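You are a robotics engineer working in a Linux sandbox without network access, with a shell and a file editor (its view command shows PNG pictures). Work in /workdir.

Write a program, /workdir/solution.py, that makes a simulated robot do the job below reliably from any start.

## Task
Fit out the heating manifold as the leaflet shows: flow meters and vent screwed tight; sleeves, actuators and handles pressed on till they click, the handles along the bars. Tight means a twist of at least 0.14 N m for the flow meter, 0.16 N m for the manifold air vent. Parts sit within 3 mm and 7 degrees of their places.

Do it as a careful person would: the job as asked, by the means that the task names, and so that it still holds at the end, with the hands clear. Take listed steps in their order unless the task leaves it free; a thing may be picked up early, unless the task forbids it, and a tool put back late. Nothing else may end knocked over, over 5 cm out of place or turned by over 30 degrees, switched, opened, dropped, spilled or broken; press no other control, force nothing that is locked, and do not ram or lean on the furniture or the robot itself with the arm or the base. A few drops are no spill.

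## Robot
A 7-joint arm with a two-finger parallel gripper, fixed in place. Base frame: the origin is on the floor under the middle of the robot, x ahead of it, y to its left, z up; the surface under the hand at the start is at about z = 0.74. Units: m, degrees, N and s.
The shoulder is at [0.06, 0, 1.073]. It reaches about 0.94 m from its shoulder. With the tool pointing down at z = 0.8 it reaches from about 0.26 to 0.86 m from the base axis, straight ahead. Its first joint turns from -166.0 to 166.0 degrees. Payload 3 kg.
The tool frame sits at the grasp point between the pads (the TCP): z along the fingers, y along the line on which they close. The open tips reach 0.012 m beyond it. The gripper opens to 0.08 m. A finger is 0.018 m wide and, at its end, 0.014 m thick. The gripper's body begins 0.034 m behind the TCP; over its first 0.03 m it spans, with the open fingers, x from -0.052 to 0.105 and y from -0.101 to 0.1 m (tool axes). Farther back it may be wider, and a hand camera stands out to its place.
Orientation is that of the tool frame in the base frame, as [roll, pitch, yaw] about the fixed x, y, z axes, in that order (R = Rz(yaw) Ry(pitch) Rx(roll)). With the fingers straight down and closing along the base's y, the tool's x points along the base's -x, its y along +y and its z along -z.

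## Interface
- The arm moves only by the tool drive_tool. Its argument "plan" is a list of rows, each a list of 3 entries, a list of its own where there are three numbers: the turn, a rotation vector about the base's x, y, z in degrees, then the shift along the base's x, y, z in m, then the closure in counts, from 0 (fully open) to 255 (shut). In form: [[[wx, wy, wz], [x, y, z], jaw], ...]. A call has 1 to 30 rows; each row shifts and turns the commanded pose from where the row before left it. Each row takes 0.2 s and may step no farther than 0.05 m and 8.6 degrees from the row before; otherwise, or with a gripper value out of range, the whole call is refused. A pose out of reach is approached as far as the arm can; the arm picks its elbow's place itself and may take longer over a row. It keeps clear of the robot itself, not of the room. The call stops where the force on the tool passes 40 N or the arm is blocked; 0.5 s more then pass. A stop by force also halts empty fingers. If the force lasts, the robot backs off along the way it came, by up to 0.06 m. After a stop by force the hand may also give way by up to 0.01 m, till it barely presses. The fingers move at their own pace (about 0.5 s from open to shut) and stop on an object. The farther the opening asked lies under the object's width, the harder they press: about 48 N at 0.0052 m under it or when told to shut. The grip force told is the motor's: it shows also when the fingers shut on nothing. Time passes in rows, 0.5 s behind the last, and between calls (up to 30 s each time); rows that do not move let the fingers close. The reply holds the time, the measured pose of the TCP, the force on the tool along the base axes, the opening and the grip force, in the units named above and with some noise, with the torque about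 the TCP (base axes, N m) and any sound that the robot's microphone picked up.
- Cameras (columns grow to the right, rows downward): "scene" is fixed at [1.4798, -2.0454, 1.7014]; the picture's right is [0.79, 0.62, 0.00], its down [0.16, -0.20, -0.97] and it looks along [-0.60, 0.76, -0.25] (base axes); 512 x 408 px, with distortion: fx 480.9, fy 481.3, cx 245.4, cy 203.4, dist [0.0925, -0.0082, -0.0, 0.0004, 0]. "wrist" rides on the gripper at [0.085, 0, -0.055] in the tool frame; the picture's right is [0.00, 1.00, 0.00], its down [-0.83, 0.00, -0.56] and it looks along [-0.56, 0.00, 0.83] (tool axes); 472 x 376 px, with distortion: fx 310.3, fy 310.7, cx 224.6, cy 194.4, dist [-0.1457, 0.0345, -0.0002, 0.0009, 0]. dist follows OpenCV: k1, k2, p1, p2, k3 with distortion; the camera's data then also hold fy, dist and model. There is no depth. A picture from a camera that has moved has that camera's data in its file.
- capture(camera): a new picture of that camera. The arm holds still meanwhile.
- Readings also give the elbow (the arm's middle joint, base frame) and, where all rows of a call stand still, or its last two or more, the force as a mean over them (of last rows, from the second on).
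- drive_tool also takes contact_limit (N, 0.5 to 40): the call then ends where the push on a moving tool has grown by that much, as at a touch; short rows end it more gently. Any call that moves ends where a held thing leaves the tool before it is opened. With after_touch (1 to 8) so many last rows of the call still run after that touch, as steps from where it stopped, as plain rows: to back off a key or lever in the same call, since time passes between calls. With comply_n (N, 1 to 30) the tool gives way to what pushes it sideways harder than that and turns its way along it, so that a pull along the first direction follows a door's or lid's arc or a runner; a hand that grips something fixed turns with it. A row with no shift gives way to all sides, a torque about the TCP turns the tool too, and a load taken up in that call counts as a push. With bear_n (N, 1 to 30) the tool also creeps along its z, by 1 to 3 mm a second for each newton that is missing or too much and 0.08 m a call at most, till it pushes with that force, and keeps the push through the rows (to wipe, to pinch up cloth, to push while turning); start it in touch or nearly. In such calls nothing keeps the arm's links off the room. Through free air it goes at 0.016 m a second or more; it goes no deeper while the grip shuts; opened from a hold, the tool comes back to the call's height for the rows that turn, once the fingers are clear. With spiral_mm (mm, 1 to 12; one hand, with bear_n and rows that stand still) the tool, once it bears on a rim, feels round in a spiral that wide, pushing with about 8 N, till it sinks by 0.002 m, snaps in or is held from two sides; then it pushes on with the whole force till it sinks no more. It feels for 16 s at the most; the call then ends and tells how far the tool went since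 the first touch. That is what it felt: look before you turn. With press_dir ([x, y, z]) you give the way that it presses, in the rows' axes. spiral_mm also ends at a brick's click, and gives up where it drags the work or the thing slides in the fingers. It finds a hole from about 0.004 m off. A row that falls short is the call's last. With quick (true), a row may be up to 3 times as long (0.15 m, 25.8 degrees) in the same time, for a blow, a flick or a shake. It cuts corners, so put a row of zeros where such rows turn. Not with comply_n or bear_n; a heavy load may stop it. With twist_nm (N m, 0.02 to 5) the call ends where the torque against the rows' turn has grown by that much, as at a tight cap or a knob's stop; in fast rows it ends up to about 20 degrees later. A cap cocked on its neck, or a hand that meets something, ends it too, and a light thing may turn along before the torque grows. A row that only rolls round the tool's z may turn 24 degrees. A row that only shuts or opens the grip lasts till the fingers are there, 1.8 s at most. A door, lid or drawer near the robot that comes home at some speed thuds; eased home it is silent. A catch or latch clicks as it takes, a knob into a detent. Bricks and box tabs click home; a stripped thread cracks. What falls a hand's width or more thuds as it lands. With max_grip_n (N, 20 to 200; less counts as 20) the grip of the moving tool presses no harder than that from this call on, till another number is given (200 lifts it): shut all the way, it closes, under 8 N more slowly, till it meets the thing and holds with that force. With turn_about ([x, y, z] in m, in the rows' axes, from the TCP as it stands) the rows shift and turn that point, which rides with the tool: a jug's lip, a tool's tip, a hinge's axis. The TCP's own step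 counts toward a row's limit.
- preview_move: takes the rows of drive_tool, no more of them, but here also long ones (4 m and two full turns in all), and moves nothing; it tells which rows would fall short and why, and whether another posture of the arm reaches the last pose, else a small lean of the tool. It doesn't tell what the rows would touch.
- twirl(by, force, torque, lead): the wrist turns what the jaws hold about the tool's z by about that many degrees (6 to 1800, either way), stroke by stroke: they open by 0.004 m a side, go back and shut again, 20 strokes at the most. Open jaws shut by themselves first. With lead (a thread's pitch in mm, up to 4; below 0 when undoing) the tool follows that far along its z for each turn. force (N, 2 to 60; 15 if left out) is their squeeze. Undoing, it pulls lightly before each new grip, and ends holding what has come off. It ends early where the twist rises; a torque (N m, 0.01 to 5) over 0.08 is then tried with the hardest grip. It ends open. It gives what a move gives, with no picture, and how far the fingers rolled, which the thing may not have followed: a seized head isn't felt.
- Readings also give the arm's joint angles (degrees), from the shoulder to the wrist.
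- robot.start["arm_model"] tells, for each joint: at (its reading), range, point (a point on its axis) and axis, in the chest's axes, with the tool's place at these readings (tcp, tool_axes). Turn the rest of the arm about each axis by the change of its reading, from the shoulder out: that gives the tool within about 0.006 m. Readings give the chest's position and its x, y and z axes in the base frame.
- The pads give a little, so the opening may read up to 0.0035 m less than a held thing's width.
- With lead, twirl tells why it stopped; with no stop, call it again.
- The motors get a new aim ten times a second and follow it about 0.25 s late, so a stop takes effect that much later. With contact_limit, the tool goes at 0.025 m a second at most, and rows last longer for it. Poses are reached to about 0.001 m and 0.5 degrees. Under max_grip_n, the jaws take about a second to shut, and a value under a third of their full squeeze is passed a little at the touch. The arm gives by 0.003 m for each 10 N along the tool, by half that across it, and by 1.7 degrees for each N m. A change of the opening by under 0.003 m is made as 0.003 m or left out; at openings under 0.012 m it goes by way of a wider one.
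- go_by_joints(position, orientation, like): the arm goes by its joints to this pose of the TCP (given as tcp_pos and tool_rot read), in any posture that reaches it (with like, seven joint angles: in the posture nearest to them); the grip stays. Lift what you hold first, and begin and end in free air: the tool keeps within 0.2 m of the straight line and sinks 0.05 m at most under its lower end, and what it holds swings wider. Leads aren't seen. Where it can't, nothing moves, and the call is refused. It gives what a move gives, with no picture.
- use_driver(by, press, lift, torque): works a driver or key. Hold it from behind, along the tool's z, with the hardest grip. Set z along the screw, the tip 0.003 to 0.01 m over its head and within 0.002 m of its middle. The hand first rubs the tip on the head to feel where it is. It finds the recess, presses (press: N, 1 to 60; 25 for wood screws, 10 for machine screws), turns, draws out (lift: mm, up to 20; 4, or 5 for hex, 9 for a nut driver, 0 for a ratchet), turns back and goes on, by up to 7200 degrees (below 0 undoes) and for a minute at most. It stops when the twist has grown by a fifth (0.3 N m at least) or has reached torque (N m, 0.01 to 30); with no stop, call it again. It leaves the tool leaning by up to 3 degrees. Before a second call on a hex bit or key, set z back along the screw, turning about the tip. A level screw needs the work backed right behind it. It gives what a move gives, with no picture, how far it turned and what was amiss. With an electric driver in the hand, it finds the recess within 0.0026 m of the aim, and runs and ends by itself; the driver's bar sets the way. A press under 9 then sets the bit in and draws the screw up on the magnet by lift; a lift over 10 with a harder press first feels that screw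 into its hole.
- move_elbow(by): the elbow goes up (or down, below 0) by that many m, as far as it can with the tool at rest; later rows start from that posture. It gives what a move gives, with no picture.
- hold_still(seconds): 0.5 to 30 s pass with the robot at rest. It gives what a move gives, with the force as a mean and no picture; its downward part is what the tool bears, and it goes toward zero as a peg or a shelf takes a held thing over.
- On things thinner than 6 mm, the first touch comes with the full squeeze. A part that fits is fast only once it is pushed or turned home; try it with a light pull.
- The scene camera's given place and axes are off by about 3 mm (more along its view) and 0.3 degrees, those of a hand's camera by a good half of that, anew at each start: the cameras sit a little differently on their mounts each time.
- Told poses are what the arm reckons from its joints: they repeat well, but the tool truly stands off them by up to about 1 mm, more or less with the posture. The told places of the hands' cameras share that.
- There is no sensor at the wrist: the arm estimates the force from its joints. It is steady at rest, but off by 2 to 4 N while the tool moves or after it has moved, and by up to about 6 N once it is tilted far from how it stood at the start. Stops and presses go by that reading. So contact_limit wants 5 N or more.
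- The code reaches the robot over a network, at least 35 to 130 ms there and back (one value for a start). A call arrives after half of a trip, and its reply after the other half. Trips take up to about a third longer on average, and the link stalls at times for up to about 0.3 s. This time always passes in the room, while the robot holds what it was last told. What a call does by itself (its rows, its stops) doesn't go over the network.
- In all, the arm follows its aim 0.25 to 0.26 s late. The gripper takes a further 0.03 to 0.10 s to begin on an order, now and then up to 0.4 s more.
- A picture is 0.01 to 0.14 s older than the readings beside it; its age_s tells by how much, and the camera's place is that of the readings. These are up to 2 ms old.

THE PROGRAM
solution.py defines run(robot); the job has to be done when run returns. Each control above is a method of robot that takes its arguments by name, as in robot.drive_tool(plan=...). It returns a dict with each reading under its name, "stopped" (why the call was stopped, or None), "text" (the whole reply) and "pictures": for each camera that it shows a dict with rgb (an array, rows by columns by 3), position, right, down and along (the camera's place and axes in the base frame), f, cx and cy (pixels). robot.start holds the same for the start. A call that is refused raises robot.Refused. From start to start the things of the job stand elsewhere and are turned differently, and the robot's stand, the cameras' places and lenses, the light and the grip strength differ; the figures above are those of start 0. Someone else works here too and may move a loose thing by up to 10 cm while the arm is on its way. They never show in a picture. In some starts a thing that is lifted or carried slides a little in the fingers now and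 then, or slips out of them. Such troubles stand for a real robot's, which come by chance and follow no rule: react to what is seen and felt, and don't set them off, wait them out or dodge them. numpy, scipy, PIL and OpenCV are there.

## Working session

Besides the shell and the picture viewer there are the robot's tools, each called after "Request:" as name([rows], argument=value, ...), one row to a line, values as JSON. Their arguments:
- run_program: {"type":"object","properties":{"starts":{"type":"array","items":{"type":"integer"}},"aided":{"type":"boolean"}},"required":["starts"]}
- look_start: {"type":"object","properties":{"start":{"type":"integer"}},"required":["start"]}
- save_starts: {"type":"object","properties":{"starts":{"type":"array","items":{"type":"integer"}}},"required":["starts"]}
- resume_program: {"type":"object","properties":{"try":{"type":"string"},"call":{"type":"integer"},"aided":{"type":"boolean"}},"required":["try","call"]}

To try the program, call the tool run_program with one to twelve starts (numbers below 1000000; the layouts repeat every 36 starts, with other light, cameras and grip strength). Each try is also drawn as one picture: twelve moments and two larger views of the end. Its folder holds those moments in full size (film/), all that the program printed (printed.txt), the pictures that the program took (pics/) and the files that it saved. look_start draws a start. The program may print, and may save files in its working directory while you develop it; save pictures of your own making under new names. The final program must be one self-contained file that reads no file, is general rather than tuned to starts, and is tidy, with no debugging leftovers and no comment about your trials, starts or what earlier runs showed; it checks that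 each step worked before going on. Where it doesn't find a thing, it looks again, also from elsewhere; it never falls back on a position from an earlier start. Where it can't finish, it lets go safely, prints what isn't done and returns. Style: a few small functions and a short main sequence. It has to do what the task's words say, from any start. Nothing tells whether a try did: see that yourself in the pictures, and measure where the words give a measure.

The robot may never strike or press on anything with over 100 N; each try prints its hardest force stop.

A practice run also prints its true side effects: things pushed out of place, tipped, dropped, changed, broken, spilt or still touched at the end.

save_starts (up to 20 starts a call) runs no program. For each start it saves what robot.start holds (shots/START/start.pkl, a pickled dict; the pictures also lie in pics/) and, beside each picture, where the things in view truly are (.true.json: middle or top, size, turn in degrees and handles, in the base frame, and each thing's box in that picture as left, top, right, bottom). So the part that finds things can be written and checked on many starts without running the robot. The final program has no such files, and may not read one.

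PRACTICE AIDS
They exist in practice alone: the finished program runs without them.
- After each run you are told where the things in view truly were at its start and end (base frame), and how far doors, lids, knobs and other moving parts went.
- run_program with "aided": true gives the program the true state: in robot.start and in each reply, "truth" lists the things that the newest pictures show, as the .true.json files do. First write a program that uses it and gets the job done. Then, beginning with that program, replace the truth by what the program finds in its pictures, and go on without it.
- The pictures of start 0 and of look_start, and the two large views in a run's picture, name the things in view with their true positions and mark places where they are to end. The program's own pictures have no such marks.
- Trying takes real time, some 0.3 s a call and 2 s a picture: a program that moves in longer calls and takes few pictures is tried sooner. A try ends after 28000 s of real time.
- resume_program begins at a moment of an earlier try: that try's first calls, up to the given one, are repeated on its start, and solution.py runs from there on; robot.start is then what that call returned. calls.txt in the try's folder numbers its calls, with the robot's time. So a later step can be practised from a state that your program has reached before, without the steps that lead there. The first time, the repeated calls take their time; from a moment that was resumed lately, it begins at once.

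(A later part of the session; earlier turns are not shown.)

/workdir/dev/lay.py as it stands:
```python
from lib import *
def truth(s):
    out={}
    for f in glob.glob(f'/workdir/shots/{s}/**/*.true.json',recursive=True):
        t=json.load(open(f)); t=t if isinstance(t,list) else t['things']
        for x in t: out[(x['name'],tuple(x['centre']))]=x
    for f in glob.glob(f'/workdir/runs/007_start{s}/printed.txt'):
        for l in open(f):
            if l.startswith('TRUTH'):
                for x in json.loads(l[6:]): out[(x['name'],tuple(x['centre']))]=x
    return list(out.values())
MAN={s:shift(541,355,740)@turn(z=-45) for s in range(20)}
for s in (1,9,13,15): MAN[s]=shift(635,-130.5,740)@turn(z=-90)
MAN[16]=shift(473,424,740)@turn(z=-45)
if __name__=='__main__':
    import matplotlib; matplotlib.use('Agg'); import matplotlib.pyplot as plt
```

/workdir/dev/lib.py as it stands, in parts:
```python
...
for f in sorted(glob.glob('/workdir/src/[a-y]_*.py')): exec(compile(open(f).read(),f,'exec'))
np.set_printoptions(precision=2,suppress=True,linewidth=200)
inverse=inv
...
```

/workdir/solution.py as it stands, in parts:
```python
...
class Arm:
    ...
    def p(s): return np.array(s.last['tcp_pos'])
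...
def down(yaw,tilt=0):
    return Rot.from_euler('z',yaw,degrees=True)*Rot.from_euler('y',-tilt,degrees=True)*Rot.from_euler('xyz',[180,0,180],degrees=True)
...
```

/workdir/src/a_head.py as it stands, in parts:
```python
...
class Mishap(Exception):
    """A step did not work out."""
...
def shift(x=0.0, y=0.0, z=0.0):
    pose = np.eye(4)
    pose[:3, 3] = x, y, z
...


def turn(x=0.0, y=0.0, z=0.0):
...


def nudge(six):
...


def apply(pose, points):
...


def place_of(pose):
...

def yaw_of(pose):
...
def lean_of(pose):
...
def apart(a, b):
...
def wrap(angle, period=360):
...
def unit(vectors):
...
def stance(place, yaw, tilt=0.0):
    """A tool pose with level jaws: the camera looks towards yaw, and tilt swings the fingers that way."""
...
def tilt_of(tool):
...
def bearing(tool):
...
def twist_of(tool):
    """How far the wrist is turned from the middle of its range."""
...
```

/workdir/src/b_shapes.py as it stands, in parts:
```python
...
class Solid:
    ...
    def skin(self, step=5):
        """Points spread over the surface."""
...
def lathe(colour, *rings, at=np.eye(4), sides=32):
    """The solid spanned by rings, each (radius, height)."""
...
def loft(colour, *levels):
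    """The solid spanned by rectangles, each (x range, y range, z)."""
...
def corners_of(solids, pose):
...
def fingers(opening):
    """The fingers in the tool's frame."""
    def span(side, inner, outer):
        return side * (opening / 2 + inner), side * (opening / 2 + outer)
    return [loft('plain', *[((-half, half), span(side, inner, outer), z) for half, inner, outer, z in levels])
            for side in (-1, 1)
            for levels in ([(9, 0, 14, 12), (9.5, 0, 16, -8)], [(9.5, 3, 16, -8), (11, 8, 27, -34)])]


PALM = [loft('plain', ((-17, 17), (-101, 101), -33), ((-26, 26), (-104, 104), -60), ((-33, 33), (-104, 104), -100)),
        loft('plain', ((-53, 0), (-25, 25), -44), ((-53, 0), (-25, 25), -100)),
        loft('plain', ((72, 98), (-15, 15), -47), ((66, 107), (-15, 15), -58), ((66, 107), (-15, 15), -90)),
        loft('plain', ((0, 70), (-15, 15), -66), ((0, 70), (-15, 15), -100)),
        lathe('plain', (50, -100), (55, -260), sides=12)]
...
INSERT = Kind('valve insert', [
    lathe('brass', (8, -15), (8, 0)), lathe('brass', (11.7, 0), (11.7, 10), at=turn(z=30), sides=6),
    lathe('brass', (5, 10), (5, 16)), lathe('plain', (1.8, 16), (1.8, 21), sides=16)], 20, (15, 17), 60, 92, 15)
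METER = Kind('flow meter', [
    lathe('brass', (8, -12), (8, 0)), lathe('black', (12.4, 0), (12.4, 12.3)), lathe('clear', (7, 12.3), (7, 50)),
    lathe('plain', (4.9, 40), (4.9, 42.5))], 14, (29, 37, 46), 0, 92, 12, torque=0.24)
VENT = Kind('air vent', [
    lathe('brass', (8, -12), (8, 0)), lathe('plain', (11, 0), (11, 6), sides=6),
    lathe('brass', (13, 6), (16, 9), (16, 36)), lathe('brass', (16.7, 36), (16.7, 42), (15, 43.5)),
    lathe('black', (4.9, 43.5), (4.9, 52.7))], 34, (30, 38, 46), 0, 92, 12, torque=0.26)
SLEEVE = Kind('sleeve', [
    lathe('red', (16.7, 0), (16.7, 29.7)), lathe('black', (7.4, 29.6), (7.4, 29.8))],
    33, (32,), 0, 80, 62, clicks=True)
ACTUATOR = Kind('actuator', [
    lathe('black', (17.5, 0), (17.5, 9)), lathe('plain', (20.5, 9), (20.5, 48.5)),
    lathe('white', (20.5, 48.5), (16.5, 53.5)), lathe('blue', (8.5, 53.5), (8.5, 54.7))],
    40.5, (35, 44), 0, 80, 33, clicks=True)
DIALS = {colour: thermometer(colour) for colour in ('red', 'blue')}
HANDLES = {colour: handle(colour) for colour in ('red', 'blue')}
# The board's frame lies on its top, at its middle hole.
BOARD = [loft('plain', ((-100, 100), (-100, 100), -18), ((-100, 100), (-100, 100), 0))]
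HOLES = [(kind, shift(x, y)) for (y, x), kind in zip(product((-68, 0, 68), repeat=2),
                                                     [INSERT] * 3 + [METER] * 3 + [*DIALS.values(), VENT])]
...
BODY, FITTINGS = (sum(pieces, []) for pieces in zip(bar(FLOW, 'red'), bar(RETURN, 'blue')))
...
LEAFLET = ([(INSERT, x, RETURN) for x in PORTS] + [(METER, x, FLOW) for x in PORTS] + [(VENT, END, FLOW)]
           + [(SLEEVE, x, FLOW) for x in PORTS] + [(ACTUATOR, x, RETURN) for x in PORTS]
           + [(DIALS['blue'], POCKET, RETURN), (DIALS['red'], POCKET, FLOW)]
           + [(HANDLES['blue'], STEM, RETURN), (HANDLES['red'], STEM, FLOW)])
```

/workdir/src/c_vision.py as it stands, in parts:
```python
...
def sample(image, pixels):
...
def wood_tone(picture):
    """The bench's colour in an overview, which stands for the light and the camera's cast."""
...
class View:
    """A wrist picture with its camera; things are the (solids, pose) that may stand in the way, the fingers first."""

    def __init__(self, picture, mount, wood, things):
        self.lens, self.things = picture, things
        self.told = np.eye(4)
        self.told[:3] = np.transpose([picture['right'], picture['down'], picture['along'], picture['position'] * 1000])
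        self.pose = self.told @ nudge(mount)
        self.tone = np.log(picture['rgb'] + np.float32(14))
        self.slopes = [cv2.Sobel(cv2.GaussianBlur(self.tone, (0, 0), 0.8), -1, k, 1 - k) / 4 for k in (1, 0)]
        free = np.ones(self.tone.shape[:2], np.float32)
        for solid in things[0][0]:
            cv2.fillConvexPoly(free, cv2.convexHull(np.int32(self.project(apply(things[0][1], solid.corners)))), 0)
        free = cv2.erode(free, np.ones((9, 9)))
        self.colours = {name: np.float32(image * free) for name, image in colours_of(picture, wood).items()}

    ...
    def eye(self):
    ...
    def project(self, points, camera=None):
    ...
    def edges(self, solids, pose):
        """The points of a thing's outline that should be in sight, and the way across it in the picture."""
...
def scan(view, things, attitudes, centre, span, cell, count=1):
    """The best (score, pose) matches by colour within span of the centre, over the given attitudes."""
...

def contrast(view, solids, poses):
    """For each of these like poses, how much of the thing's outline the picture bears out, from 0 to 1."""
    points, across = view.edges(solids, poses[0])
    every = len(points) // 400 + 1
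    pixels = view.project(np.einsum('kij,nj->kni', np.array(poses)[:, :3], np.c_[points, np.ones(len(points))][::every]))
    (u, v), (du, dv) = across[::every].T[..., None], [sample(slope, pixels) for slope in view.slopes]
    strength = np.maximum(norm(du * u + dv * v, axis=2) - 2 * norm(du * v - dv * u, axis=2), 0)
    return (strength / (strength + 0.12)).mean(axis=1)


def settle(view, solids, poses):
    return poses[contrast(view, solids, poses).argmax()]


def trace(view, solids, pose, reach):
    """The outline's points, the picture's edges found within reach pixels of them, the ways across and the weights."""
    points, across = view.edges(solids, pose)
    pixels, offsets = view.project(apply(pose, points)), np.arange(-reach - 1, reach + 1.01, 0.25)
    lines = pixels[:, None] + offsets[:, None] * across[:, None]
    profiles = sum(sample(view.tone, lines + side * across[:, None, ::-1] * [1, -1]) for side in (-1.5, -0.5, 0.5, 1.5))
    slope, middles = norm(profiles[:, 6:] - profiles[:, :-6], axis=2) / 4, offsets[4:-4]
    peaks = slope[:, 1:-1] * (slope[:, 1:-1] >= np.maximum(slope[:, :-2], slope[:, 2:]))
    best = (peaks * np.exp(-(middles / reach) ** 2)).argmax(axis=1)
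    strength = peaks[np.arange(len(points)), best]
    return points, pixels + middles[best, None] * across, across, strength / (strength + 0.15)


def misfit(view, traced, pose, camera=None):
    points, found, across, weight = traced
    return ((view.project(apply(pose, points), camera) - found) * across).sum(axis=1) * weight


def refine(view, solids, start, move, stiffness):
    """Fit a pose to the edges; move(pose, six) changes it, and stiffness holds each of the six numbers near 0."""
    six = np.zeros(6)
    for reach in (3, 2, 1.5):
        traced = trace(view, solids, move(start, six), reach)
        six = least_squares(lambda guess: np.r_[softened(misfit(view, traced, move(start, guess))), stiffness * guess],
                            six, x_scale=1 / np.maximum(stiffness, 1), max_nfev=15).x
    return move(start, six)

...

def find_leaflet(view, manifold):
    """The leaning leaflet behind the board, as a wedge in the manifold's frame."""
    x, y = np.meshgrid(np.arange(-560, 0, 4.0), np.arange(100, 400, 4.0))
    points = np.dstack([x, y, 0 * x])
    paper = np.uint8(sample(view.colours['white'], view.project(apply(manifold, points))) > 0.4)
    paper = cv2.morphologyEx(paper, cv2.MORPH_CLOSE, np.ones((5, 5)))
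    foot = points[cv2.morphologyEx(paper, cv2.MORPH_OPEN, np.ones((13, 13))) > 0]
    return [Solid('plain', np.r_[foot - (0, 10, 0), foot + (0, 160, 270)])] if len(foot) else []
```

View /tmp/a.png

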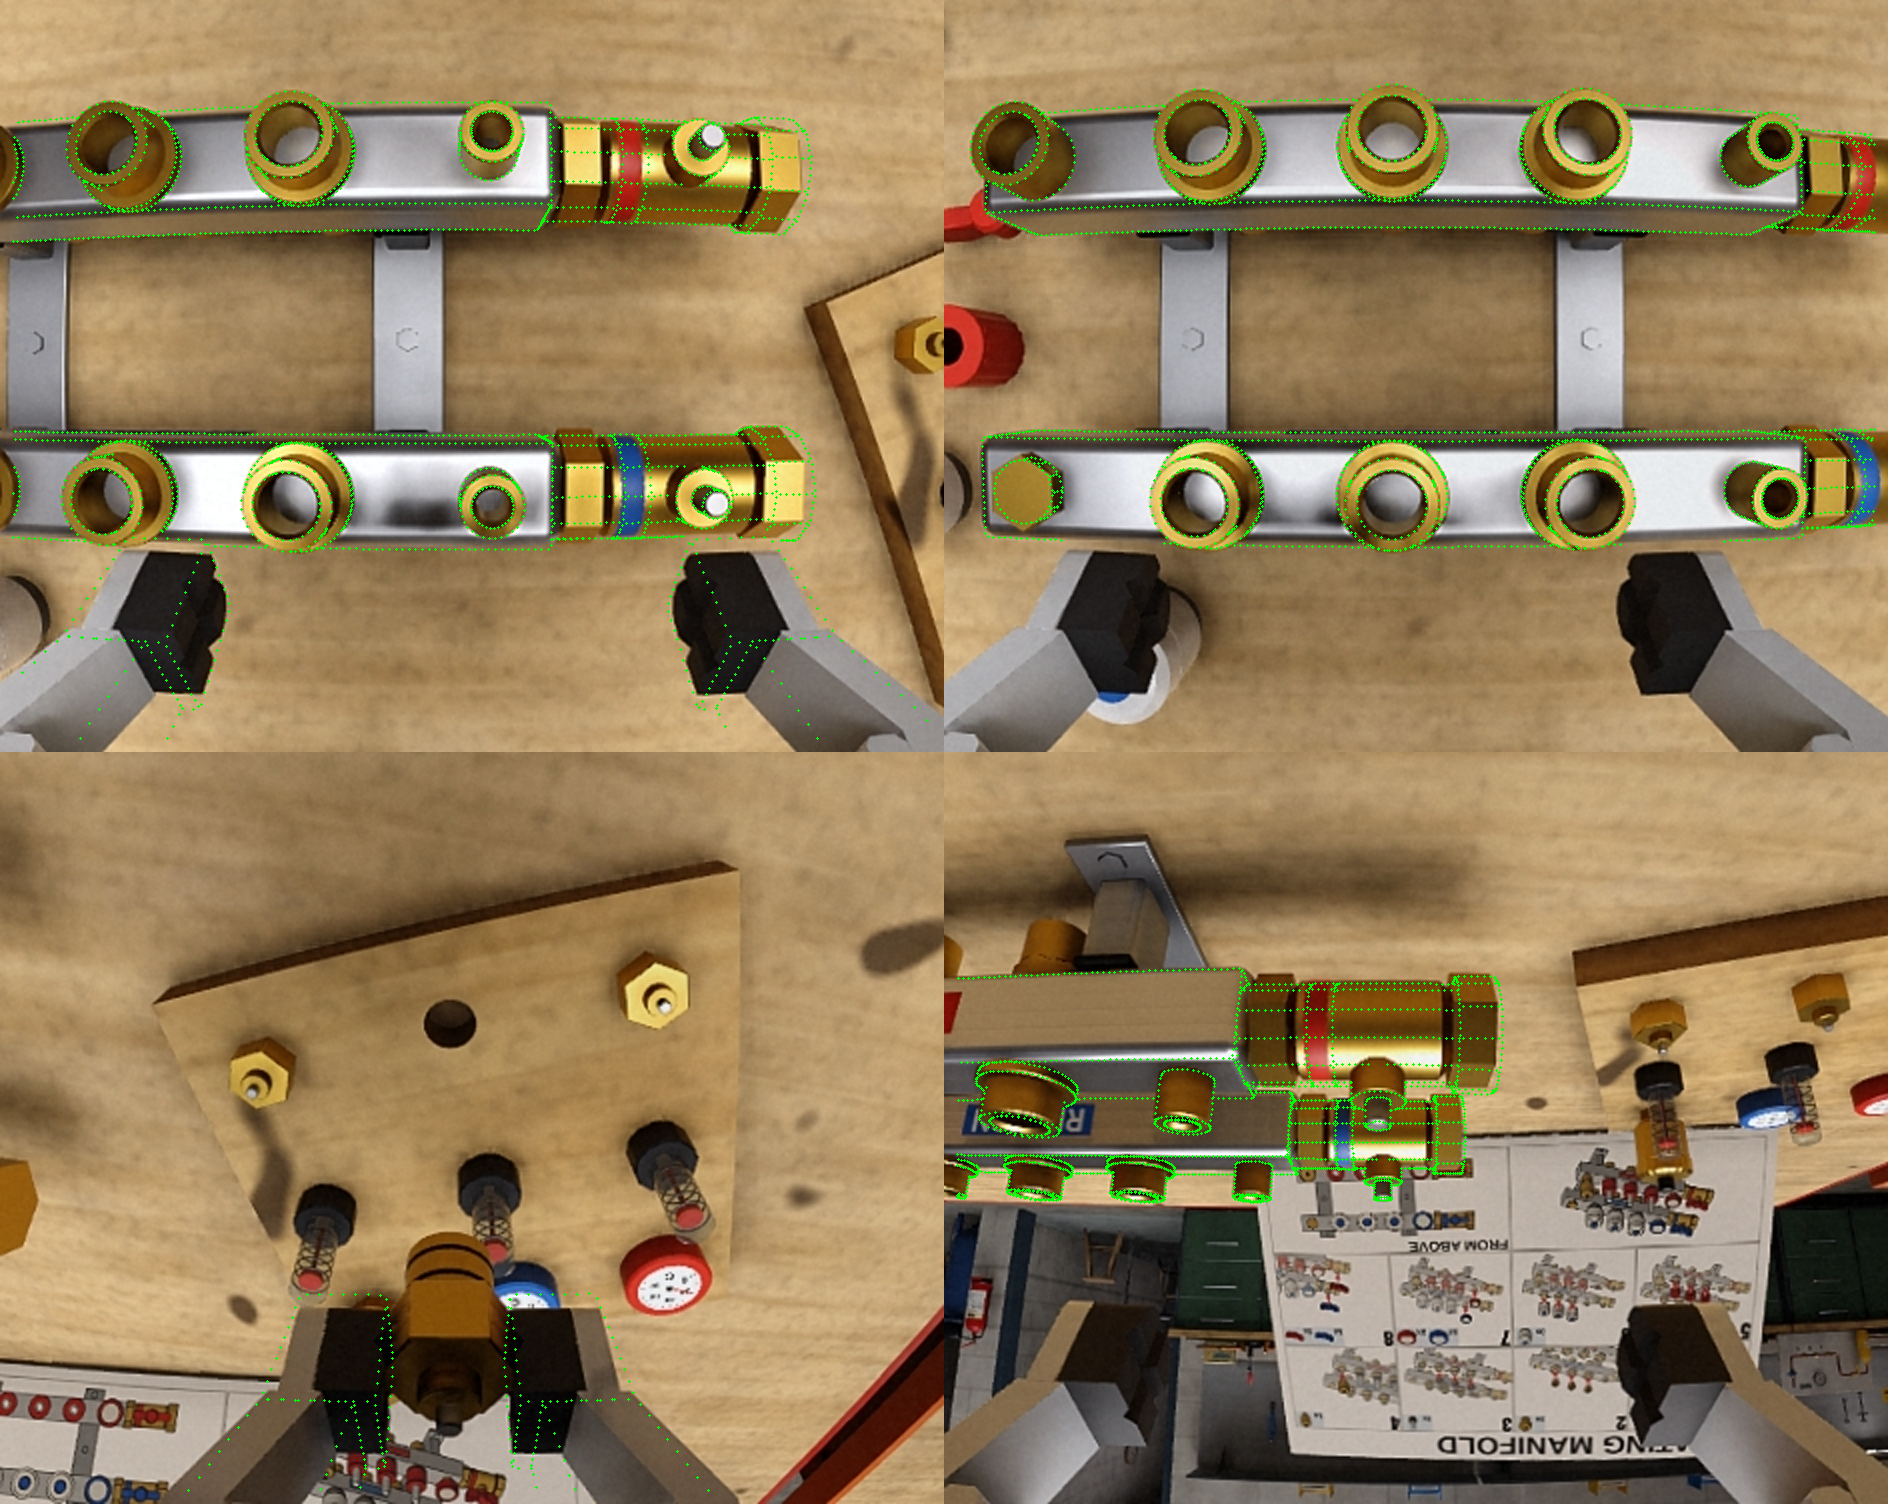

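```bash
cd /workdir && python3 - <<'EOF'
s=open('src/c_vision.py').read()
a=s.index("def contrast("); b=s.index("def find_leaflet")
s=s[:a]+'''def contrast(view, solids, poses):
    """For each of these like poses, how much of the thing's outline the picture bears out, from 0 to 1."""
    points, across = view.edges(solids, poses[0])
    every = len(points) // 400 + 1
    pixels = view.project(points[::every] @ np.swapaxes(poses[:, :3, :3], 1, 2) + poses[:, None, :3, 3])
    (u, v), (du, dv) = across[::every].T[..., None], [sample(slope, pixels) for slope in view.slopes]
    strength = np.maximum(norm(du * u + dv * v, axis=2) - 2 * norm(du * v - dv * u, axis=2), 0)
    return (strength / (strength + 0.12)).mean(axis=1)


def trace(view, solids, pose, reach):
    """The outline's points, the picture's edges found within reach pixels of them, the ways across and the weights."""
    points, across = view.edges(solids, pose)
    pixels, offsets = view.project(apply(pose, points)), np.arange(-reach - 1, reach + 1.01, 0.25)
    lines = pixels[:, None] + offsets[:, None] * across[:, None]
    profiles = sum(sample(view.tone, lines + side * across[:, None, ::-1] * [1, -1]) for side in (-1.5, -0.5, 0.5, 1.5))
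    slope, middles = norm(profiles[:, 6:] - profiles[:, :-6], axis=2) / 4, offsets[4:-4]
    peaks = slope[:, 1:-1] * (slope[:, 1:-1] >= np.maximum(slope[:, :-2], slope[:, 2:]))
    best = (peaks * np.exp(-(middles / reach) ** 2)).argmax(axis=1)
    strength = peaks[np.arange(len(points)), best]
    return points, pixels + middles[best, None] * across, across, strength / (strength + 0.15)


def misfit(view, traced, pose, camera=None):
    """The outline's distances from the edges found, in pixels, with far ones made to count for little."""
    points, found, across, weight = traced
    errors = ((view.project(apply(pose, points), camera) - found) * across).sum(axis=1)
    return weight * np.sign(errors) * np.sqrt(0.5 * np.log1p(errors ** 2 / 0.5))


def budge(pose, six, frame):
    """The pose after a shift along and a turn about the frame's axes."""
    return frame @ nudge(six) @ inv(frame) @ pose


def refine(view, solids, pose, frame, stiffness):
    """Fit a pose to the edges; stiffness holds back each of the six ways to budge it."""
    six = np.zeros(6)
    for reach in (3, 2, 1.5):
        traced = trace(view, solids, budge(pose, six, frame), reach)
        six = least_squares(lambda six: np.r_[misfit(view, traced, budge(pose, six, frame)), six * stiffness],
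                            six, method='lm', max_nfev=60).x
    return budge(pose, six, frame)


FLAT = (0.05, 0.05, 50, 50, 50, 0.05)


def locate(view, solids, pose, span, turns=(0,), frame=None, stiffness=FLAT):
    """(contrast, pose) of a thing that may have slid by span and turned in the frame's plane, by default the level."""
    frame = shift(*place_of(pose)) if frame is None else frame
    steps = np.linspace(0, span, int(span * 200 / norm(view.eye - place_of(pose))) + 2)
    offsets = np.array([shift(x, y) for x, y in product(np.r_[steps, -steps[1:]], repeat=2)])
    fits = []
    for angle in turns:
        poses = frame @ offsets @ turn(z=angle) @ inv(frame) @ pose
        scores = contrast(view, solids, poses) - 0.002 * norm(offsets[:, :2, 3], axis=1)
        fits.append((scores.max(), poses[scores.argmax()]))
    fit = refine(view, solids, max(fits, key=lambda fit: fit[0])[1], frame, stiffness)
    return contrast(view, solids, fit[None])[0], fit


def calibrate(views, pose):
    """Fit the manifold's pose and the camera's true seat on the hand to close views from several sides."""
    fits = [locate(view, FITTINGS, pose, 8, (-1, 0, 1), stiffness=(0.05, 0.05, 0.5, 9, 9, 0.05)) for view in views]
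    note('calibration', [round(float(fit[0]), 2) for fit in fits])  #DEV
    traces = [(view, trace(view, FITTINGS, fit, 1.5)) for view, (score, fit) in zip(views, fits) if score > 0.35]
    if len(traces) < 3:
        raise Mishap('the ports do not show clearly')
    stiffness = np.array([1, 1, 1, 10, 10, 10, 0.05, 0.05, 0.5, 500, 500, 0.05])

    def errors(guess):
        return np.concatenate([stiffness * guess] + [
            misfit(view, traced, pose @ nudge(guess[6:]), view.told @ nudge(guess[:6])) for view, traced in traces])

    pose = max(fits, key=lambda fit: fit[0])[1]
    pose = shift(*place_of(pose)) @ turn(z=yaw_of(pose))
    guess = least_squares(errors, np.zeros(12), method='lm').x
    return pose @ nudge(guess[6:]), guess[:6]


'''+s[b:]
s=s.replace("""        for solid in things[0][0]:
            cv2.fillConvexPoly(free, cv2.convexHull(np.int32(self.project(apply(things[0][1], solid.corners)))), 0)
        free = cv2.erode(free, np.ones((9, 9)))
""","""        for solid, pose in [(solid, pose) for solids, pose in things for solid in solids if solid.colour != 'wood']:
            cv2.fillConvexPoly(free, cv2.convexHull(np.int32(self.project(apply(pose, solid.corners)))), 0)
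        free = cv2.erode(free, np.ones((5, 5)))
""")
s=s.replace('things are the (solids, pose) that may stand in the way, the fingers first."""','things are the known (solids, pose), whose colours are blanked out."""')
open('src/c_vision.py','w').write(s)
s=open('src/b_shapes.py').read()
s=s.replace("BOARD = [loft('plain',","BOARD = [loft('wood',")
s=s.replace("[(9, 0, 14, 12), (9.5, 0, 16, -8)], [(9.5, 3, 16, -8), (11, 8, 27, -34)]","[(9, 0, 14, 12), (9.5, 0, 15.5, -8)], [(9.5, 3, 16, -7), (11, 6, 29, -34)]")
s=s.replace("33, (32,), 0, 80, 62,","33, (32,), 0, 80, 35,").replace("40.5, (35, 44), 0, 80, 33,","40.5, (35, 44), 0, 80, 24,")
s=s.replace("HOLES = [(kind","HOLE = [lathe('black', (8, -0.2), (8, 0))]\nHOLES = [(kind")
open('src/b_shapes.py','w').write(s)
EOF
cat > src/d_plan.py <<'EOF'


# ---------------------------------------------------------------- planning

@dataclass(eq=False)
class Part:
    kind: Kind
    pose: np.ndarray


MARGINS = {9: 0, 5: 12, 2: 40}      # room left round the hand, and what it costs to have so little
TILTS = (0, -10, -20, -30, -40, -48, -55, 10, 20, 30, 40)


def wrist_of(tool):
    """Where the forearm ends."""
    flange = apply(tool, (0, 0, -207))
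    back = SHOULDER - flange
    return flange + 88 * unit(back - tool[:3, 2] * (back @ tool[:3, 2]))


def within_reach(tool):
    return 270 < norm(wrist_of(tool) - SHOULDER) < 715 and abs(twist_of(tool)) < 145


@lru_cache
def hand_points(opening):
    return np.concatenate([solid.skin() for solid in fingers(opening) + PALM])


BALL = 62 * unit(np.array(list(product(range(-6, 7), range(-6, 7), [-3]))))


class Terrain:
    """How high things stand, on a plan of the bench with a cell for each mm."""

    def __init__(self, things, manifold):
        self.corner = np.round(place_of(manifold)[:2]) - 650
        heights = np.full((1300, 1300), manifold[2, 3], np.float32)
        for solid, pose in [(solid, pose) for solids, pose in things for solid in solids]:
            cells = self.cells(apply(pose, solid.corners))
            box = tuple(slice(low, high + 1) for low, high in zip(cells.min(axis=0), cells.max(axis=0)))
            planes = solid.planes @ inv(pose)
            rise = np.where(np.abs(planes[:, 2]) < 1e-4, 1e-4, planes[:, 2])
            levels = -((np.moveaxis(np.mgrid[box], 0, 2) + self.corner) @ planes[:, :2].T + planes[:, 3]) / rise
            top, bottom = levels[..., rise > 0].min(axis=2), levels[..., rise < 0].max(axis=2)
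            heights[box] = np.maximum(heights[box], np.where(top >= bottom, top, 0))
        self.heights = {margin: cv2.dilate(heights, cv2.getStructuringElement(cv2.MORPH_ELLIPSE, (2 * margin + 1,) * 2))
                        for margin in MARGINS}

    def cells(self, points):
        return np.clip(np.round(points[:, :2] - self.corner).astype(int), 0, 1299)

    def under(self, points, margin):
        return (self.heights[margin][tuple(self.cells(points).T)] + 1.5 < points[:, 2]).all()

    def cost(self, tool, width):
        """(cost, opening) of coming straight down to this pose round a thing that wide; infinite if there is no way."""
        wrist = wrist_of(tool)
        arm = np.r_[BALL + wrist, BALL + wrist + 90 * unit(SHOULDER - wrist)]
        if within_reach(tool) and self.under(arm, 9):
            for margin, cost in MARGINS.items():
                opening = min(round(width + 5 + 1.5 * margin), 80)
                if self.under(apply(tool, hand_points(opening)), margin):
                    return cost + abs(twist_of(tool)) / 20 + max(norm(wrist - SHOULDER) - 690, 0), opening
        return np.inf, 80


def grasps(part):
    """(cost, tool pose) of the ways to hold a part, the cheapest first."""
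    kind, axis, ways = part.kind, part.pose[:3, 2], []
    if abs(axis[2]) < 0.9:
        yaws = np.degrees(np.arctan2(axis[1], axis[0])) + np.array([0, 180])
    else:
        yaws = yaw_of(part.pose) * bool(kind.period) + np.arange(0, 360, kind.period or 10)
    for yaw, tilt, grip, short in product(yaws, TILTS, kind.grips, (0, kind.width / 6)):
        if tilt or not short:
            middle = apply(part.pose, (0, 0, grip)) - turn(z=yaw)[:3, 0] * short * np.sign(tilt)
            cost = 100 * bool(tilt) + abs(tilt) + grip - kind.grips[0] + 25 * bool(short)
            ways.append((cost, stance(middle, yaw, tilt)))
    return sorted(ways, key=lambda way: way[0])


def cheapest(terrain, ways, width, accept=lambda tool: True):
    """(cost, tool pose, opening) of the best of these ways, given as (cost, tool pose) in rising order."""
    best = np.inf, None, 80
    for cost, tool in ways:
        if cost >= best[0]:
            break
        extra, opening = terrain.cost(tool, width)
        if cost + extra < best[0] and accept(tool):
            best = cost + extra, tool, opening
    return best
EOF
cat > src/e_arm.py <<'EOF'


# ---------------------------------------------------------------- moving

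CRUISE = BENCH + 230
SHUT = 255


def between(start, goal, step=45):
    """Poses along a straight line, with the wrist turning the way round that its range allows."""
    swing = twist_of(goal) - twist_of(start) + wrap(bearing(goal) - bearing(start))
    dip, way = tilt_of(goal) - tilt_of(start), place_of(goal) - place_of(start)
    count = int(max(norm(way) / step, np.hypot(swing, dip) / 7.5)) + 1
    return [stance(place_of(start) + way * k / count, yaw_of(start) + swing * k / count, tilt_of(start) + dip * k / count)
            for k in range(1, count)] + [goal]


def raised(tool, level):
    return shift(z=max(level - tool[2, 3], 0)) @ tool


class Arm:
    """The robot, spoken to in poses."""

    def __init__(self, robot):
        self.robot, self.reply, self.jaw, self.clicked = robot, robot.start, 0, False
        if 'tcp_pos' not in self.reply: self.call('hold_still', seconds=0.5)  #DEV

    @property
    def pose(self):
        pose = shift(*np.multiply(self.reply['tcp_pos'], 1000))
        pose[:3, :3] = Rotation.from_euler('xyz', self.reply['tool_rot'], degrees=True).as_matrix()
        return pose

    @property
    def opening(self):
        return self.reply['opening'] * 1000

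    def call(self, control, **arguments):
        """Gives why the call was stopped, if it was."""
        self.reply = getattr(self.robot, control)(**arguments)
        self.clicked |= any(sound in str(self.reply.get('heard')) for sound in ('snap', 'click'))
        return self.reply['stopped']

    def follow(self, poses, **options):
        rows = [[Rotation.from_matrix(b[:3, :3] @ a[:3, :3].T).as_rotvec(degrees=True).tolist(),
                 ((b - a)[:3, 3] / 1000).tolist(), self.jaw] for a, b in zip([self.pose] + poses, poses)]
        for first in range(0, len(rows), 30):
            if self.call('drive_tool', plan=rows[first:first + 30], **options):
                break
        return self.reply['stopped']

    def stay(self, rows=1, **options):
        return self.follow([self.pose] * rows, **options)

    def move(self, *goals):
        """Go through free air, by straight lines."""
        stopped = self.follow(sum((between(a, b) for a, b in zip((self.pose,) + goals, goals)), []))
        if stopped or norm(place_of(self.pose) - place_of(goals[-1])) > 8:
            raise Mishap(stopped or 'the arm fell short')

    def travel(self, goal):
        """Go over everything on the bench."""
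        level = max(CRUISE, min(self.pose[2, 3], goal[2, 3]))
        self.move(raised(self.pose, level), raised(goal, level), goal)

    def rise(self, height):
        self.move(shift(z=height) @ self.pose)

    def steady(self, goal):
        """Work off what the joints' friction has left of the way."""
        for _ in range(4):
            if apart(self.pose, goal) > 0.35:
                self.follow([goal])

    def feel(self, goal):
        """Go slowly till the first touch; gives how far above the goal that came."""
        self.follow(between(self.pose, goal, 4), contact_limit=7)
        return self.pose[2, 3] - goal[2, 3]

    def spread(self, opening):
        """Ask for this opening from the next move on."""
        self.jaw = round(SHUT * max(1 - opening / 80, 0))

    def grip(self):
        self.jaw = SHUT
        self.stay(max_grip_n=45)
EOF
cat > src/f_job.py <<'EOF'


# ---------------------------------------------------------------- the job

CAMERA = shift(85, 0, -55) @ turn(y=-34.2)      # on the hand; its z is the line of sight
LOOKOUTS = [(-370, -30), (200, 0), (0, -130), (20, 130), (330, -130), (300, 100), (-230, -150), (-200, 60)]
SPOTS = sorted(product(range(-120, 121, 60), (-180, -230)), key=lambda spot: abs(spot[0]) - spot[1])
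IN_HAND = (0.4, 0.4, 0.3, 0.5, 3, 0.3)


def vantage(target, yaw, tilt, distance):
    """The tool pose that has the camera look at the target from that far."""
    return stance(target, yaw, tilt) @ turn(y=-34.2) @ shift(z=-distance) @ inv(CAMERA)


class Job:
    """What is known of the bench, and the steps of the work."""

    def __init__(self, robot):
        self.arm = Arm(robot)
        self.mount, self.wood = np.zeros(6), None
        self.manifold, self.board, self.leaflet = None, None, []
        self.loose, self.fitted = [], []
        self.held = None        # a Part whose pose is in the tool's frame

    def things(self, without=None):
        things = [(BODY, self.manifold), (FITTINGS, self.manifold), (self.leaflet, self.manifold), (BOARD, self.board)]
        things += [(part.kind.solids, part.pose) for part in self.loose + self.fitted if part is not without]
        return [thing for thing in things if thing[1] is not None]

    def look(self):
        picture = self.arm.robot.capture(camera='wrist')['pictures']['wrist']
        if self.manifold is None:
            self.wood = wood_tone(picture)
        hand = [(fingers(round(self.arm.opening)), self.arm.pose)]
        if self.held:
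            hand.append((self.held.kind.solids, self.arm.pose @ self.held.pose))
        return View(picture, self.mount, self.wood, hand + self.things())

    def look_at(self, point, yaw, tilt, distance):
        """A picture of a point given in the manifold's frame."""
        self.arm.travel(vantage(apply(self.manifold, point), yaw_of(self.manifold) + yaw, tilt, distance))
        return self.look()

    # ------------------------------------------------------------ finding

    def find_manifold(self):
        attitudes = [shift(z=BENCH) @ turn(z=yaw) for yaw in range(0, 360, 5)]
        for side in (25, -15, 55, 5, 80, -45):
            middle = turn(z=side)[:3, 0] * 610 + (SHOULDER[0], 0, BENCH)
            self.arm.travel(vantage(middle, side, -15, 560))
            view = self.look()
            score, pose = scan(view, [(BODY + FITTINGS, np.eye(4))], attitudes, middle, 300, 5)[0]
            note('manifold', side, score, pose)  #DEV
            if score > 0.28:
                score, pose = locate(view, FITTINGS, pose, 14, range(-4, 5))
                note('manifold', score, pose)  #DEV
                if score > 0.3:
                    return pose
        raise Mishap('the manifold is not to be seen')

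    def measure_manifold(self):
        self.manifold = self.find_manifold()
        views = [self.look_at((x, 0, 92), yaw, tilt, 185) for x, yaw, tilt in
                 ((-20, 0, 0), (-50, 90, 0), (0, 90, -30), (-70, 180, 0), (30, 180, 0))]
        self.manifold, self.mount = calibrate(views, self.manifold)
        note('measured', self.manifold, self.mount)  #DEV

    def missing(self):
        """The kinds of the parts that are still needed and have not been found, each as often as it lacks."""
        kinds = [kind for kind, _, _ in LEAFLET]
        for part in self.loose + self.fitted:
            kinds.remove(part.kind)
        return kinds

    def find_board(self, view):
        needed = self.missing()
        things = [(kind.solids if kind in needed else HOLE, hole) for kind, hole in HOLES]
        attitudes = [shift(z=self.manifold[2, 3] + 18) @ turn(z=yaw) for yaw in range(0, 360, 3)]
        score, pose = scan(view, things, attitudes, view.eye, 220, 2.5)[0]
        note('board', score, pose)  #DEV
        if score > 0.2:
            self.board = pose
            view.things.append((BOARD, pose))
            for kind, hole in HOLES:
                if kind in self.missing():
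                    self.consider(view, kind, pose @ hole)

    def consider(self, view, kind, pose):
        """Note a part of this kind if the picture shows one about there."""
        if any(apart(pose, part.pose) < 20 for part in self.loose):
            return
        try:
            score, pose = locate(view, kind.solids, pose, 6, turns_of(kind))
        except Mishap:
            return
        note('consider', kind.name, score, pose, truth=kind)  #DEV
        if score > 0.4:
            self.loose.append(Part(kind, pose))

    def find_loose(self, view, kind):
        level = self.manifold[2, 3] - corners_of(kind.solids, np.eye(4))[:, 2].min()
        attitudes = [shift(z=level) @ turn(z=yaw) for yaw in range(0, kind.period or 1, 12)]
        for score, pose in scan(view, [(kind.solids, np.eye(4))], attitudes, view.eye, 340, 2, 5):
            if score > 0.2 and kind in self.missing(): note('scan', kind.name, score, pose)  #DEV
            if score > 0.35 and kind in self.missing():
                self.consider(view, kind, pose)

    def survey(self):
        """Find the board and every part that is still to be fitted."""
        self.loose, self.board = [], None
        self.arm.spread(80)
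        for x, y in LOOKOUTS:
            view = self.look_at((x, y, 0), 180, -34.2, 420)
            self.leaflet = self.leaflet or find_leaflet(view, self.manifold)
            if self.board is None:
                self.find_board(view)
            for kind in dict.fromkeys(self.missing()):
                self.find_loose(view, kind)
            if not self.missing():
                return

    # ------------------------------------------------------------ taking

    def places(self, kind, held, seat):
        """(cost, tool pose) of the ways to put down a part so held: on its seat, or on the bench to take it anew."""
        goals = [seat]
        if seat is None or kind.clicks and lean_of(turn(y=180) @ held) > 9:
            lift = -corners_of(kind.solids, np.eye(4))[:, 2].min()
            goals = [self.manifold @ shift(x, y, lift) for x, y in SPOTS]
        ways = []
        for (rank, goal), yaw in product(enumerate(goals), range(0, 360, kind.period or 15)):
            tool = goal @ turn(z=yaw) @ inv(held)
            ways.append((rank + abs(wrap(yaw_of(tool) - yaw_of(goal), 180)) / 3, tool))
        return sorted(ways, key=lambda way: way[0])

    def plan(self, part, seat):
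        """(cost, tool pose, opening) of the best grasp from which the part can also be put down."""
        terrain, kind = Terrain(self.things(part), self.manifold), part.kind

        def leads_on(tool):
            return cheapest(terrain, self.places(kind, inv(tool) @ part.pose, seat), kind.width)[0] < np.inf

        return cheapest(terrain, grasps(part), kind.width, leads_on)

    def approach(self, part, seat):
        """Hover over the part till a close look and the planned grasp agree; gives that grasp."""
        tool = None
        for _ in range(4):
            seen_from = tool
            cost, tool, opening = self.plan(part, seat)
            if tool is None:
                break
            note('plan', part.kind.name, cost, tool, tilt_of(tool), opening)  #DEV
            self.arm.spread(opening)
            if seen_from is not None and abs(wrap(yaw_of(tool) - yaw_of(seen_from))) < 25 and apart(tool, seen_from) < 9:
                return tool
            self.arm.travel(shift(z=65) @ tool)
            score, part.pose = locate(self.look(), part.kind.solids, part.pose, 6, turns_of(part.kind))
            note('hover', score, part.pose, truth=part.kind)  #DEV
            if score < 0.35:
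                raise Mishap(f'the {part.kind.name} is no longer there')
        raise Mishap(f'there is no room to take the {part.kind.name}')

    def take(self, part, seat):
        arm, tool = self.arm, self.approach(part, seat)
        arm.move(shift(z=65) @ tool, shift(z=40) @ tool)
        arm.steady(shift(z=40) @ tool)
        if arm.feel(tool) > 3:
            raise Mishap(f'something is in the way of the {part.kind.name}')
        pose = inv(arm.pose) @ part.pose
        arm.grip()
        if not -4 < arm.opening - part.kind.width < 4:
            raise Mishap(f'the jaws missed the {part.kind.name}')
        self.loose.remove(part)
        self.held = Part(part.kind, shift(y=-pose[1, 3]) @ pose)
        arm.move(raised(arm.pose, CRUISE))

    # ------------------------------------------------------------ putting

    def see_held(self, view):
        """Correct the held part's pose for what it has slid between the pads."""
        kind, tool = self.held.kind, self.arm.pose
        if abs(self.arm.opening - kind.width) > 5:
            raise Mishap(f'the {kind.name} has slipped out')
        score, pose = locate(view, kind.solids, tool @ self.held.pose, 10, range(-12, 13, 4), tool @ turn(x=90), IN_HAND)
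        note('held', score, pose, 'slid', inv(tool) @ pose @ inv(self.held.pose), truth=kind)  #DEV
        if score > 0.25:
            self.held.pose = inv(tool) @ pose

    def carry(self, seat):
        """Bring the held part over its place and look; gives the pose that it is to take."""
        kind, terrain = self.held.kind, Terrain(self.things(), self.manifold)
        _, tool, _ = cheapest(terrain, self.places(kind, self.held.pose, seat), kind.width)
        if tool is None:
            raise Mishap(f'there is no room to put down the {kind.name}')
        goal = tool @ self.held.pose
        self.arm.travel(shift(z=kind.entry + 40) @ tool)
        view = self.look()
        self.see_held(view)
        if seat is not None and apart(goal, seat) < 1:
            manifold = refine(view, FITTINGS, self.manifold, seat, (1, 1, 2, 500, 500, 20))
            note('seat', contrast(view, FITTINGS, manifold[None])[0], inv(seat) @ manifold @ inv(self.manifold) @ seat)  #DEV
            goal = manifold @ inv(self.manifold) @ goal
        return goal

    def lower(self, goal):
        """Let the held part down to the goal, feeling round for the way in where it catches."""
        arm, kind = self.arm, self.held.kind
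        tool, slack = goal @ inv(self.held.pose), 8 if kind.torque else 3.5
        above = shift(z=kind.entry + 4) @ tool
        arm.move(raised(tool, arm.pose[2, 3]), above)
        arm.steady(above)
        for _ in range(4):
            gap = arm.feel(shift(z=tool[2, 3] - 2 - arm.pose[2, 3]) @ arm.pose) - 2
            note('gap', gap, arm.pose @ inv(tool), truth=kind)  #DEV
            if gap < slack:
                return
            arm.stay(3, bear_n=12, spiral_mm=4, press_dir=[0, 0, -1])
        raise Mishap(f'the {kind.name} does not go in')

    def let_go(self):
        part = Part(self.held.kind, self.arm.pose @ self.held.pose)
        self.arm.spread(self.arm.opening + 11)
        self.arm.stay()
        self.held = None
        return part

    def press(self):
        """Push the held part home till it clicks."""
        arm = self.arm
        for force in (20, 30, 30):
            if not arm.clicked:
                arm.stay(12, bear_n=force)
                note('press', force, arm.clicked, arm.pose @ self.held.pose, truth=self.held.kind)  #DEV
        if not arm.clicked:
            arm.follow(between(arm.pose, shift(z=-5) @ arm.pose, 0.5))
        if not arm.clicked:
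            raise Mishap(f'the {self.held.kind.name} does not click')

    def screw(self, kind, seat):
        arm = self.arm
        tool = stance(apply(seat, (0, 0, kind.grips[0] + 5)), yaw_of(seat) + 180)
        if abs(tilt_of(arm.pose)) > 5 or abs(wrap(yaw_of(arm.pose) - yaw_of(tool))) > 5:
            arm.travel(shift(z=45) @ tool)
        arm.feel(tool)
        for _ in range(4):
            stopped = arm.call('twirl', by=1800, force=20, torque=kind.torque, lead=1.5)
            note('twirl', stopped, arm.pose, truth=kind)  #DEV
            if stopped and 'torque asked' in stopped:
                return
        raise Mishap(f'the {kind.name} does not come tight')

    def check(self, part):
        """Look whether the part sits on its seat."""
        self.arm.spread(80)
        self.arm.rise(50)
        score, pose = locate(self.look(), part.kind.solids, part.pose, 2, turns_of(part.kind), None, (0.5, 0.5, 0.3, 1, 1, 0.05))
        note('check', score, inv(part.pose) @ pose, truth=part.kind)  #DEV

    def put(self, seat):
        """Put the held part on its seat and fasten it, or else down on the bench."""
        kind, arm = self.held.kind, self.arm
        goal = self.carry(seat)
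        arm.clicked = False
        self.lower(goal)
        if seat is None or apart(goal, seat) > 20:
            self.loose.append(Part(kind, goal))
            self.let_go()
            return
        if kind.clicks:
            self.press()
        self.let_go()
        if kind.torque:
            self.screw(kind, shift(*place_of(goal) - place_of(seat)) @ seat)
        arm.rise(25)
        part = Part(kind, shift(*place_of(seat) - place_of(goal)) @ goal)
        self.check(part)
        self.fitted.append(part)

    def choose(self, kind, seat):
        """The part to take next and its seat: the handiest of that kind, or else a neighbour to clear away."""
        parts = [part for part in self.loose if part.kind is kind]
        if not parts:
            raise Mishap(f'no {kind.name} is to be seen')
        costs = [self.plan(part, seat)[0] for part in parts]
        if min(costs) < np.inf:
            return parts[np.argmin(costs)], seat
        for other in sorted(self.loose, key=lambda other: apart(other.pose, parts[0].pose)):
            if other.kind.clicks and apart(other.pose, parts[0].pose) < 150 and self.plan(other, None)[0] < np.inf:
                return other, None
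        raise Mishap(f'there is no room to take the {kind.name}')

    def fit(self, kind, seat):
        done = len(self.fitted)
        for _ in range(8):
            part, place = self.choose(kind, seat)
            self.take(part, place)
            self.put(place)
            if len(self.fitted) > done:
                return
        raise Mishap(f'the {kind.name} could not be fitted')


def turns_of(kind):
    """The turns worth trying when a part is looked at again."""
    return {0: (0,), 60: range(-30, 30, 10), 180: range(-12, 13, 4)}[kind.period]


def run(robot):
    job = Job(robot)
    try:
        job.measure_manifold()
        job.survey()
        for kind, x, y in LEAFLET:
            job.fit(kind, job.manifold @ shift(x, y, kind.level))
    except (Mishap, robot.Refused) as trouble:
        print(f'Stopped: {trouble}. Not fitted:', ', '.join(kind.name for kind, _, _ in LEAFLET[len(job.fitted):]))
    job.arm.move(raised(job.arm.pose, CRUISE))
EOF
cat > src/z_dev.py <<'EOF'


# ---- development logging
import json as _json, time as _time
_LOG = open('log.txt', 'w'); _STATE = {'truth': [], 'n': 0, 'pic': 0, 'clock': 0}
_NAMES = {'valve insert': 'valve insert', 'flow meter': 'flow meter', 'air vent': 'air vent', 'sleeve': 'sleeve', 'actuator': 'actuator',
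          'red thermometer': 'red thermometer', 'blue thermometer': 'blue thermometer', 'red handle': 'red butterfly', 'blue handle': 'blue butterfly'}
def _fmt(x):
    if isinstance(x, np.ndarray) and x.shape == (4, 4):
        if lean_of(x) < 12: return '<%.1f %.1f %.1f y%.1f l%.1f>' % (*x[:3, 3], yaw_of(x), lean_of(x))
        return '<%.1f %.1f %.1f y%.1f l%.0f>' % (*x[:3, 3], yaw_of(x), lean_of(x))
    if isinstance(x, np.ndarray): return str(np.round(x, 2).tolist())
    if isinstance(x, (float, np.floating)): return '%.2f' % x
    return str(x)
def note(*a, truth=None):
    s = ' '.join(_fmt(x) for x in a)
    if truth is not None and _STATE['truth'] and _STATE.get('fresh'):
        poses = [x for x in a if isinstance(x, np.ndarray) and x.shape == (4, 4) and x[2, 3] > 600]
        ts = [t for t in _STATE['truth'] if _NAMES[truth.name] in t['name']]
        if poses and ts:
            c = corners_of(truth.solids, np.eye(4))[:, 2]; mid = apply(poses[0], (0, 0, (c.min() + c.max()) / 2))
            t = min(ts, key=lambda t: norm(np.array(t['centre']) * 1000 - mid))
            s += ' | err %s yaw %s tilt %s' % (np.round(mid - np.array(t['centre']) * 1000, 1).tolist(), t['yaw'], t['tilt'])
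    _LOG.write('# ' + s + '\n'); _LOG.flush()
class _Proxy:
    def __init__(s, r): s._r = r; s.start = r.start; s.Refused = r.Refused
    def __getattr__(s, name):
        def f(**kw):
            r = getattr(s._r, name)(**kw); _STATE['n'] += 1
            _STATE['fresh'] = name == 'capture'
            k = {a: (len(b) if a == 'plan' else b) for a, b in kw.items()}
            if name == 'capture':
                _STATE['truth'] = r.get('truth') or []
                _LOG.write('%d capture\n' % _STATE['n'])
                if _STATE['truth']: _LOG.write('T %s\n' % _json.dumps(_STATE['truth']))
            else:
                _STATE['clock'] = r.get('clock')
                skip = ('chest', 'elbow', 'joints allow', 'tcp_pos', 'tool_rot', 'clock', 'wrist_torque', 'stops so far')
                _LOG.write('%d %s %s t=%s p=%s r=%s %s\n' % (_STATE['n'], name, k, r.get('clock'), np.round(np.array(r['tcp_pos']) * 1000, 1).tolist(), r['tool_rot'],
                           ' | '.join(l for l in r['text'].split('\n') if not l.startswith(skip))))
            _LOG.flush()
            return r
        return f
_run = run
def run(robot):
    t = _time.time()
    try: _run(_Proxy(robot))
    except Exception:
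        import traceback; traceback.print_exc(); _LOG.write(traceback.format_exc())
    print('real %.0f s' % (_time.time() - t)); _LOG.close()
EOF
cat > dev/build.py <<'EOF'
import glob,sys
final=len(sys.argv)>1 and sys.argv[1]=='final'
s=''.join(open(f).read() for f in sorted(glob.glob('/workdir/src/[a-y]_*.py')))
if final: s=''.join(l for l in s.splitlines(True) if '#DEV' not in l)
else:
    s+=open('/workdir/src/z_dev.py').read()
    for f in sys.argv[1:]: s+=open(f).read()
compile(s,'solution.py','exec'); open('/workdir/solution.py','w').write(s); print(len(s.splitlines()),'lines')
EOF
sed -i 's/^np.set_printoptions/def note(*a,**k): pass\nnp.set_printoptions/' dev/lib.py
cat > dev/tplan.py <<'EOF'
from lay import *
KINDS={'valve insert':INSERT,'flow meter':METER,'manifold air vent':VENT,'locking sleeve':SLEEVE,'valve actuator':ACTUATOR,'red thermometer':DIALS['red'],'blue thermometer':DIALS['blue'],'red butterfly handle':HANDLES['red'],'blue butterfly handle':HANDLES['blue']}
class R: start={'tcp_pos':[0,0,0]}
def world(s):
    j=Job(R); j.manifold=MAN[s]; T=truth(s)
    for t in T:
        if t['name'] in KINDS:
            k=KINDS[t['name']]; j.loose.append(Part(k,shift(t['centre'][0]*1000,t['centre'][1]*1000,740 if k.clicks else 758)@turn(z=t['yaw'])))
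    v=[p for p in j.loose if p.kind is VENT]
    if v:
        j.board=v[0].pose@shift(-68,-68)
        for n,(k,h) in enumerate(HOLES):
            if not any(apart(p.pose,j.board@h)<9 for p in j.loose): j.loose.append(Part(k,j.board@h@turn(z=17*n*(k is INSERT))))
    return j
if __name__=='__main__':
  for s in map(int,sys.argv[1:]):
    j=world(s); out=[]; t0=time.time()
    for kind,x,y in LEAFLET:
        seat=j.manifold@shift(x,y,kind.level)
        for _ in range(6):
            try: part,place=j.choose(kind,seat)
            except Mishap as e:
                out.append('!!'+kind.name[:6] if 'room' in str(e) else '-'); ps=[p for p in j.loose if p.kind is kind]
                if ps: j.loose.remove(ps[0])
                break
            c,tool,o=j.plan(part,place); held=inv(tool)@part.pose; j.loose.remove(part)
            c2,t2,_=cheapest(Terrain(j.things(),j.manifold),j.places(part.kind,held,place),part.kind.width); goal=t2@held
            out.append('%s%s:%.0f%s'%('*'*(place is None),part.kind.name.split()[-1][:3],c,'(t%.0f)'%tilt_of(tool) if abs(tilt_of(tool))>1 else '')+('/%.0f'%c2 if c2>15 else ''))
            if apart(goal,seat)<1: break
            j.loose.append(Part(part.kind,goal))
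        j.fitted.append(Part(kind,seat))
    print(s,' '.join(out),'%.0fs'%(time.time()-t0),flush=True)
EOF
python3 dev/build.py; (python3 dev/tplan.py 0 1 2 3 5 6 7 8 9 > /tmp/p1.txt 2>&1 &  python3 dev/tplan.py 10 11 12 13 15 16 17 18 19 > /tmp/p2.txt 2>&1; wait; cat /tmp/p1.txt /tmp/p2.txt)
```

```text
1008 lines
0 ins:3 ins:4 ins:14 met:0 met:0 met:0 ven:0 sle:0 sle:3 sle:4 act:0 act:119(t10) act:0 act:154(t30) act:0 the:0 the:0 han:3 han:125(t10) han:3 8s
1 ins:3 ins:4 ins:134(t30) met:0 met:0 met:21 ven:1 sle:1 sle:1 sle:131(t30) sle:0 act:20 act:131(t30) act:0 !!actuat the:0 the:0 - han:4 8s
2 ins:2 ins:3 ins:4 met:0 met:0 met:0 ven:0 sle:0 sle:1 sle:181(t-10) sle:0 act:2 act:24 act:160(t40) act:0 the:0 the:0 han:3 han:116(t-10) han:3 9s
3 ins:4 ins:16 ins:114(t-10) met:0 met:0 met:0 ven:0 sle:0 sle:2 sle:17 act:1 act:18 act:113(t10) act:0 the:0 the:0 han:3 han:4 7s
5 ins:3 ins:4 ins:14 met:0 met:0 met:0 ven:0 sle:0 sle:137(t-20) sle:0 sle:132(t30) sle:0 act:1 act:121(t20) act:0 act:131(t30) act:0 the:0 the:0 han:3 han:4 10s
6 ins:3 ins:14 ins:42 met:0 met:0 met:0 ven:0 sle:0 sle:3 sle:111(t10) sle:0 act:121(t20) act:0 act:121(t20) act:0 !!actuat the:0 the:0 han:3 han:3 9s
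7 ins:4 ins:4 ins:12 met:0 met:0 met:0 ven:0 sle:0 sle:0 sle:3 act:1 act:160(t30) act:0 act:160(t-40) act:0 the:0 the:0 han:3 han:195(t-48) han:3 8s
8 ins:2 ins:3 ins:4 met:0 met:0 met:0 ven:0 sle:0 sle:0 sle:16 act:1 act:121(t20) act:0 act:128(t20) act:0 the:0 the:5 han:4 !!red ha 8s
9 ins:3 ins:4 ins:14 met:0 met:0 met:0 ven:0 sle:0 sle:13 sle:124(t-20) sle:0 act:9 act:117(t10) act:0 act:147(t30) act:0 the:0 the:0 - !!red ha 7s
10 ins:2 ins:3 ins:4 met:0 met:0 met:2 ven:0 sle:0 sle:15 sle:110(t10) sle:0 act:2 act:129(t20) act:0 act:135(t20) act:0 the:0 the:0 - han:4 8s
11 ins:3 ins:4 ins:4 met:0 met:0 met:0 ven:0 sle:0 sle:2 sle:111(t10) sle:0 act:1 act:124(t20) act:0 act:155(t40) act:0 the:0 the:0 han:3 han:3 8s
12 ins:3 ins:14 ins:14 met:0 met:0 met:0 ven:0 sle:0 sle:2 sle:132(t30) sle:0 act:0 act:22 act:175(t40) act:0 the:0 the:0 han:4 han:4 8s
13 ins:2 ins:4 ins:4 met:0 met:0 met:0 ven:0 sle:0 sle:1 sle:10 act:1 act:168(t30) act:0 act:164(t40) act:0 the:0 the:0 han:4 !!red ha 7s
15 ins:3 ins:4 ins:13 met:0 met:0 met:0 ven:0 sle:0 sle:0 sle:5 act:1 act:6 act:130(t20) act:0 the:0 the:0 - han:138(t30) han:3 6s
16 ins:4 ins:127(t-10) !!valve  met:0 met:0 met:9 ven:0 sle:1 sle:1 sle:5 act:19 act:114(t10) act:0 act:118(t10) act:0 the:0 the:0 han:2 !!red ha 8s
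17 ins:3 ins:4 ins:4 met:0 met:0 met:0 ven:0 sle:0 sle:1 sle:4 act:120(t20) act:0 act:131(t20) act:0 act:131(t30) act:0 the:0 the:0 han:3 !!red ha 9s
18 ins:3 ins:4 ins:4 met:0 met:0 met:0 ven:0 sle:0 sle:2 sle:118(t10) sle:0 act:0 act:112(t10) act:0 act:131(t30) act:0 the:0 the:20 han:3 han:16 8s
19 ins:2 ins:4 ins:4 met:0 met:0 met:0 ven:0 sle:0 sle:0 sle:123(t20) sle:0 act:5 act:19 act:131(t30) act:0 the:0 the:0 han:3 han:4 7s
```

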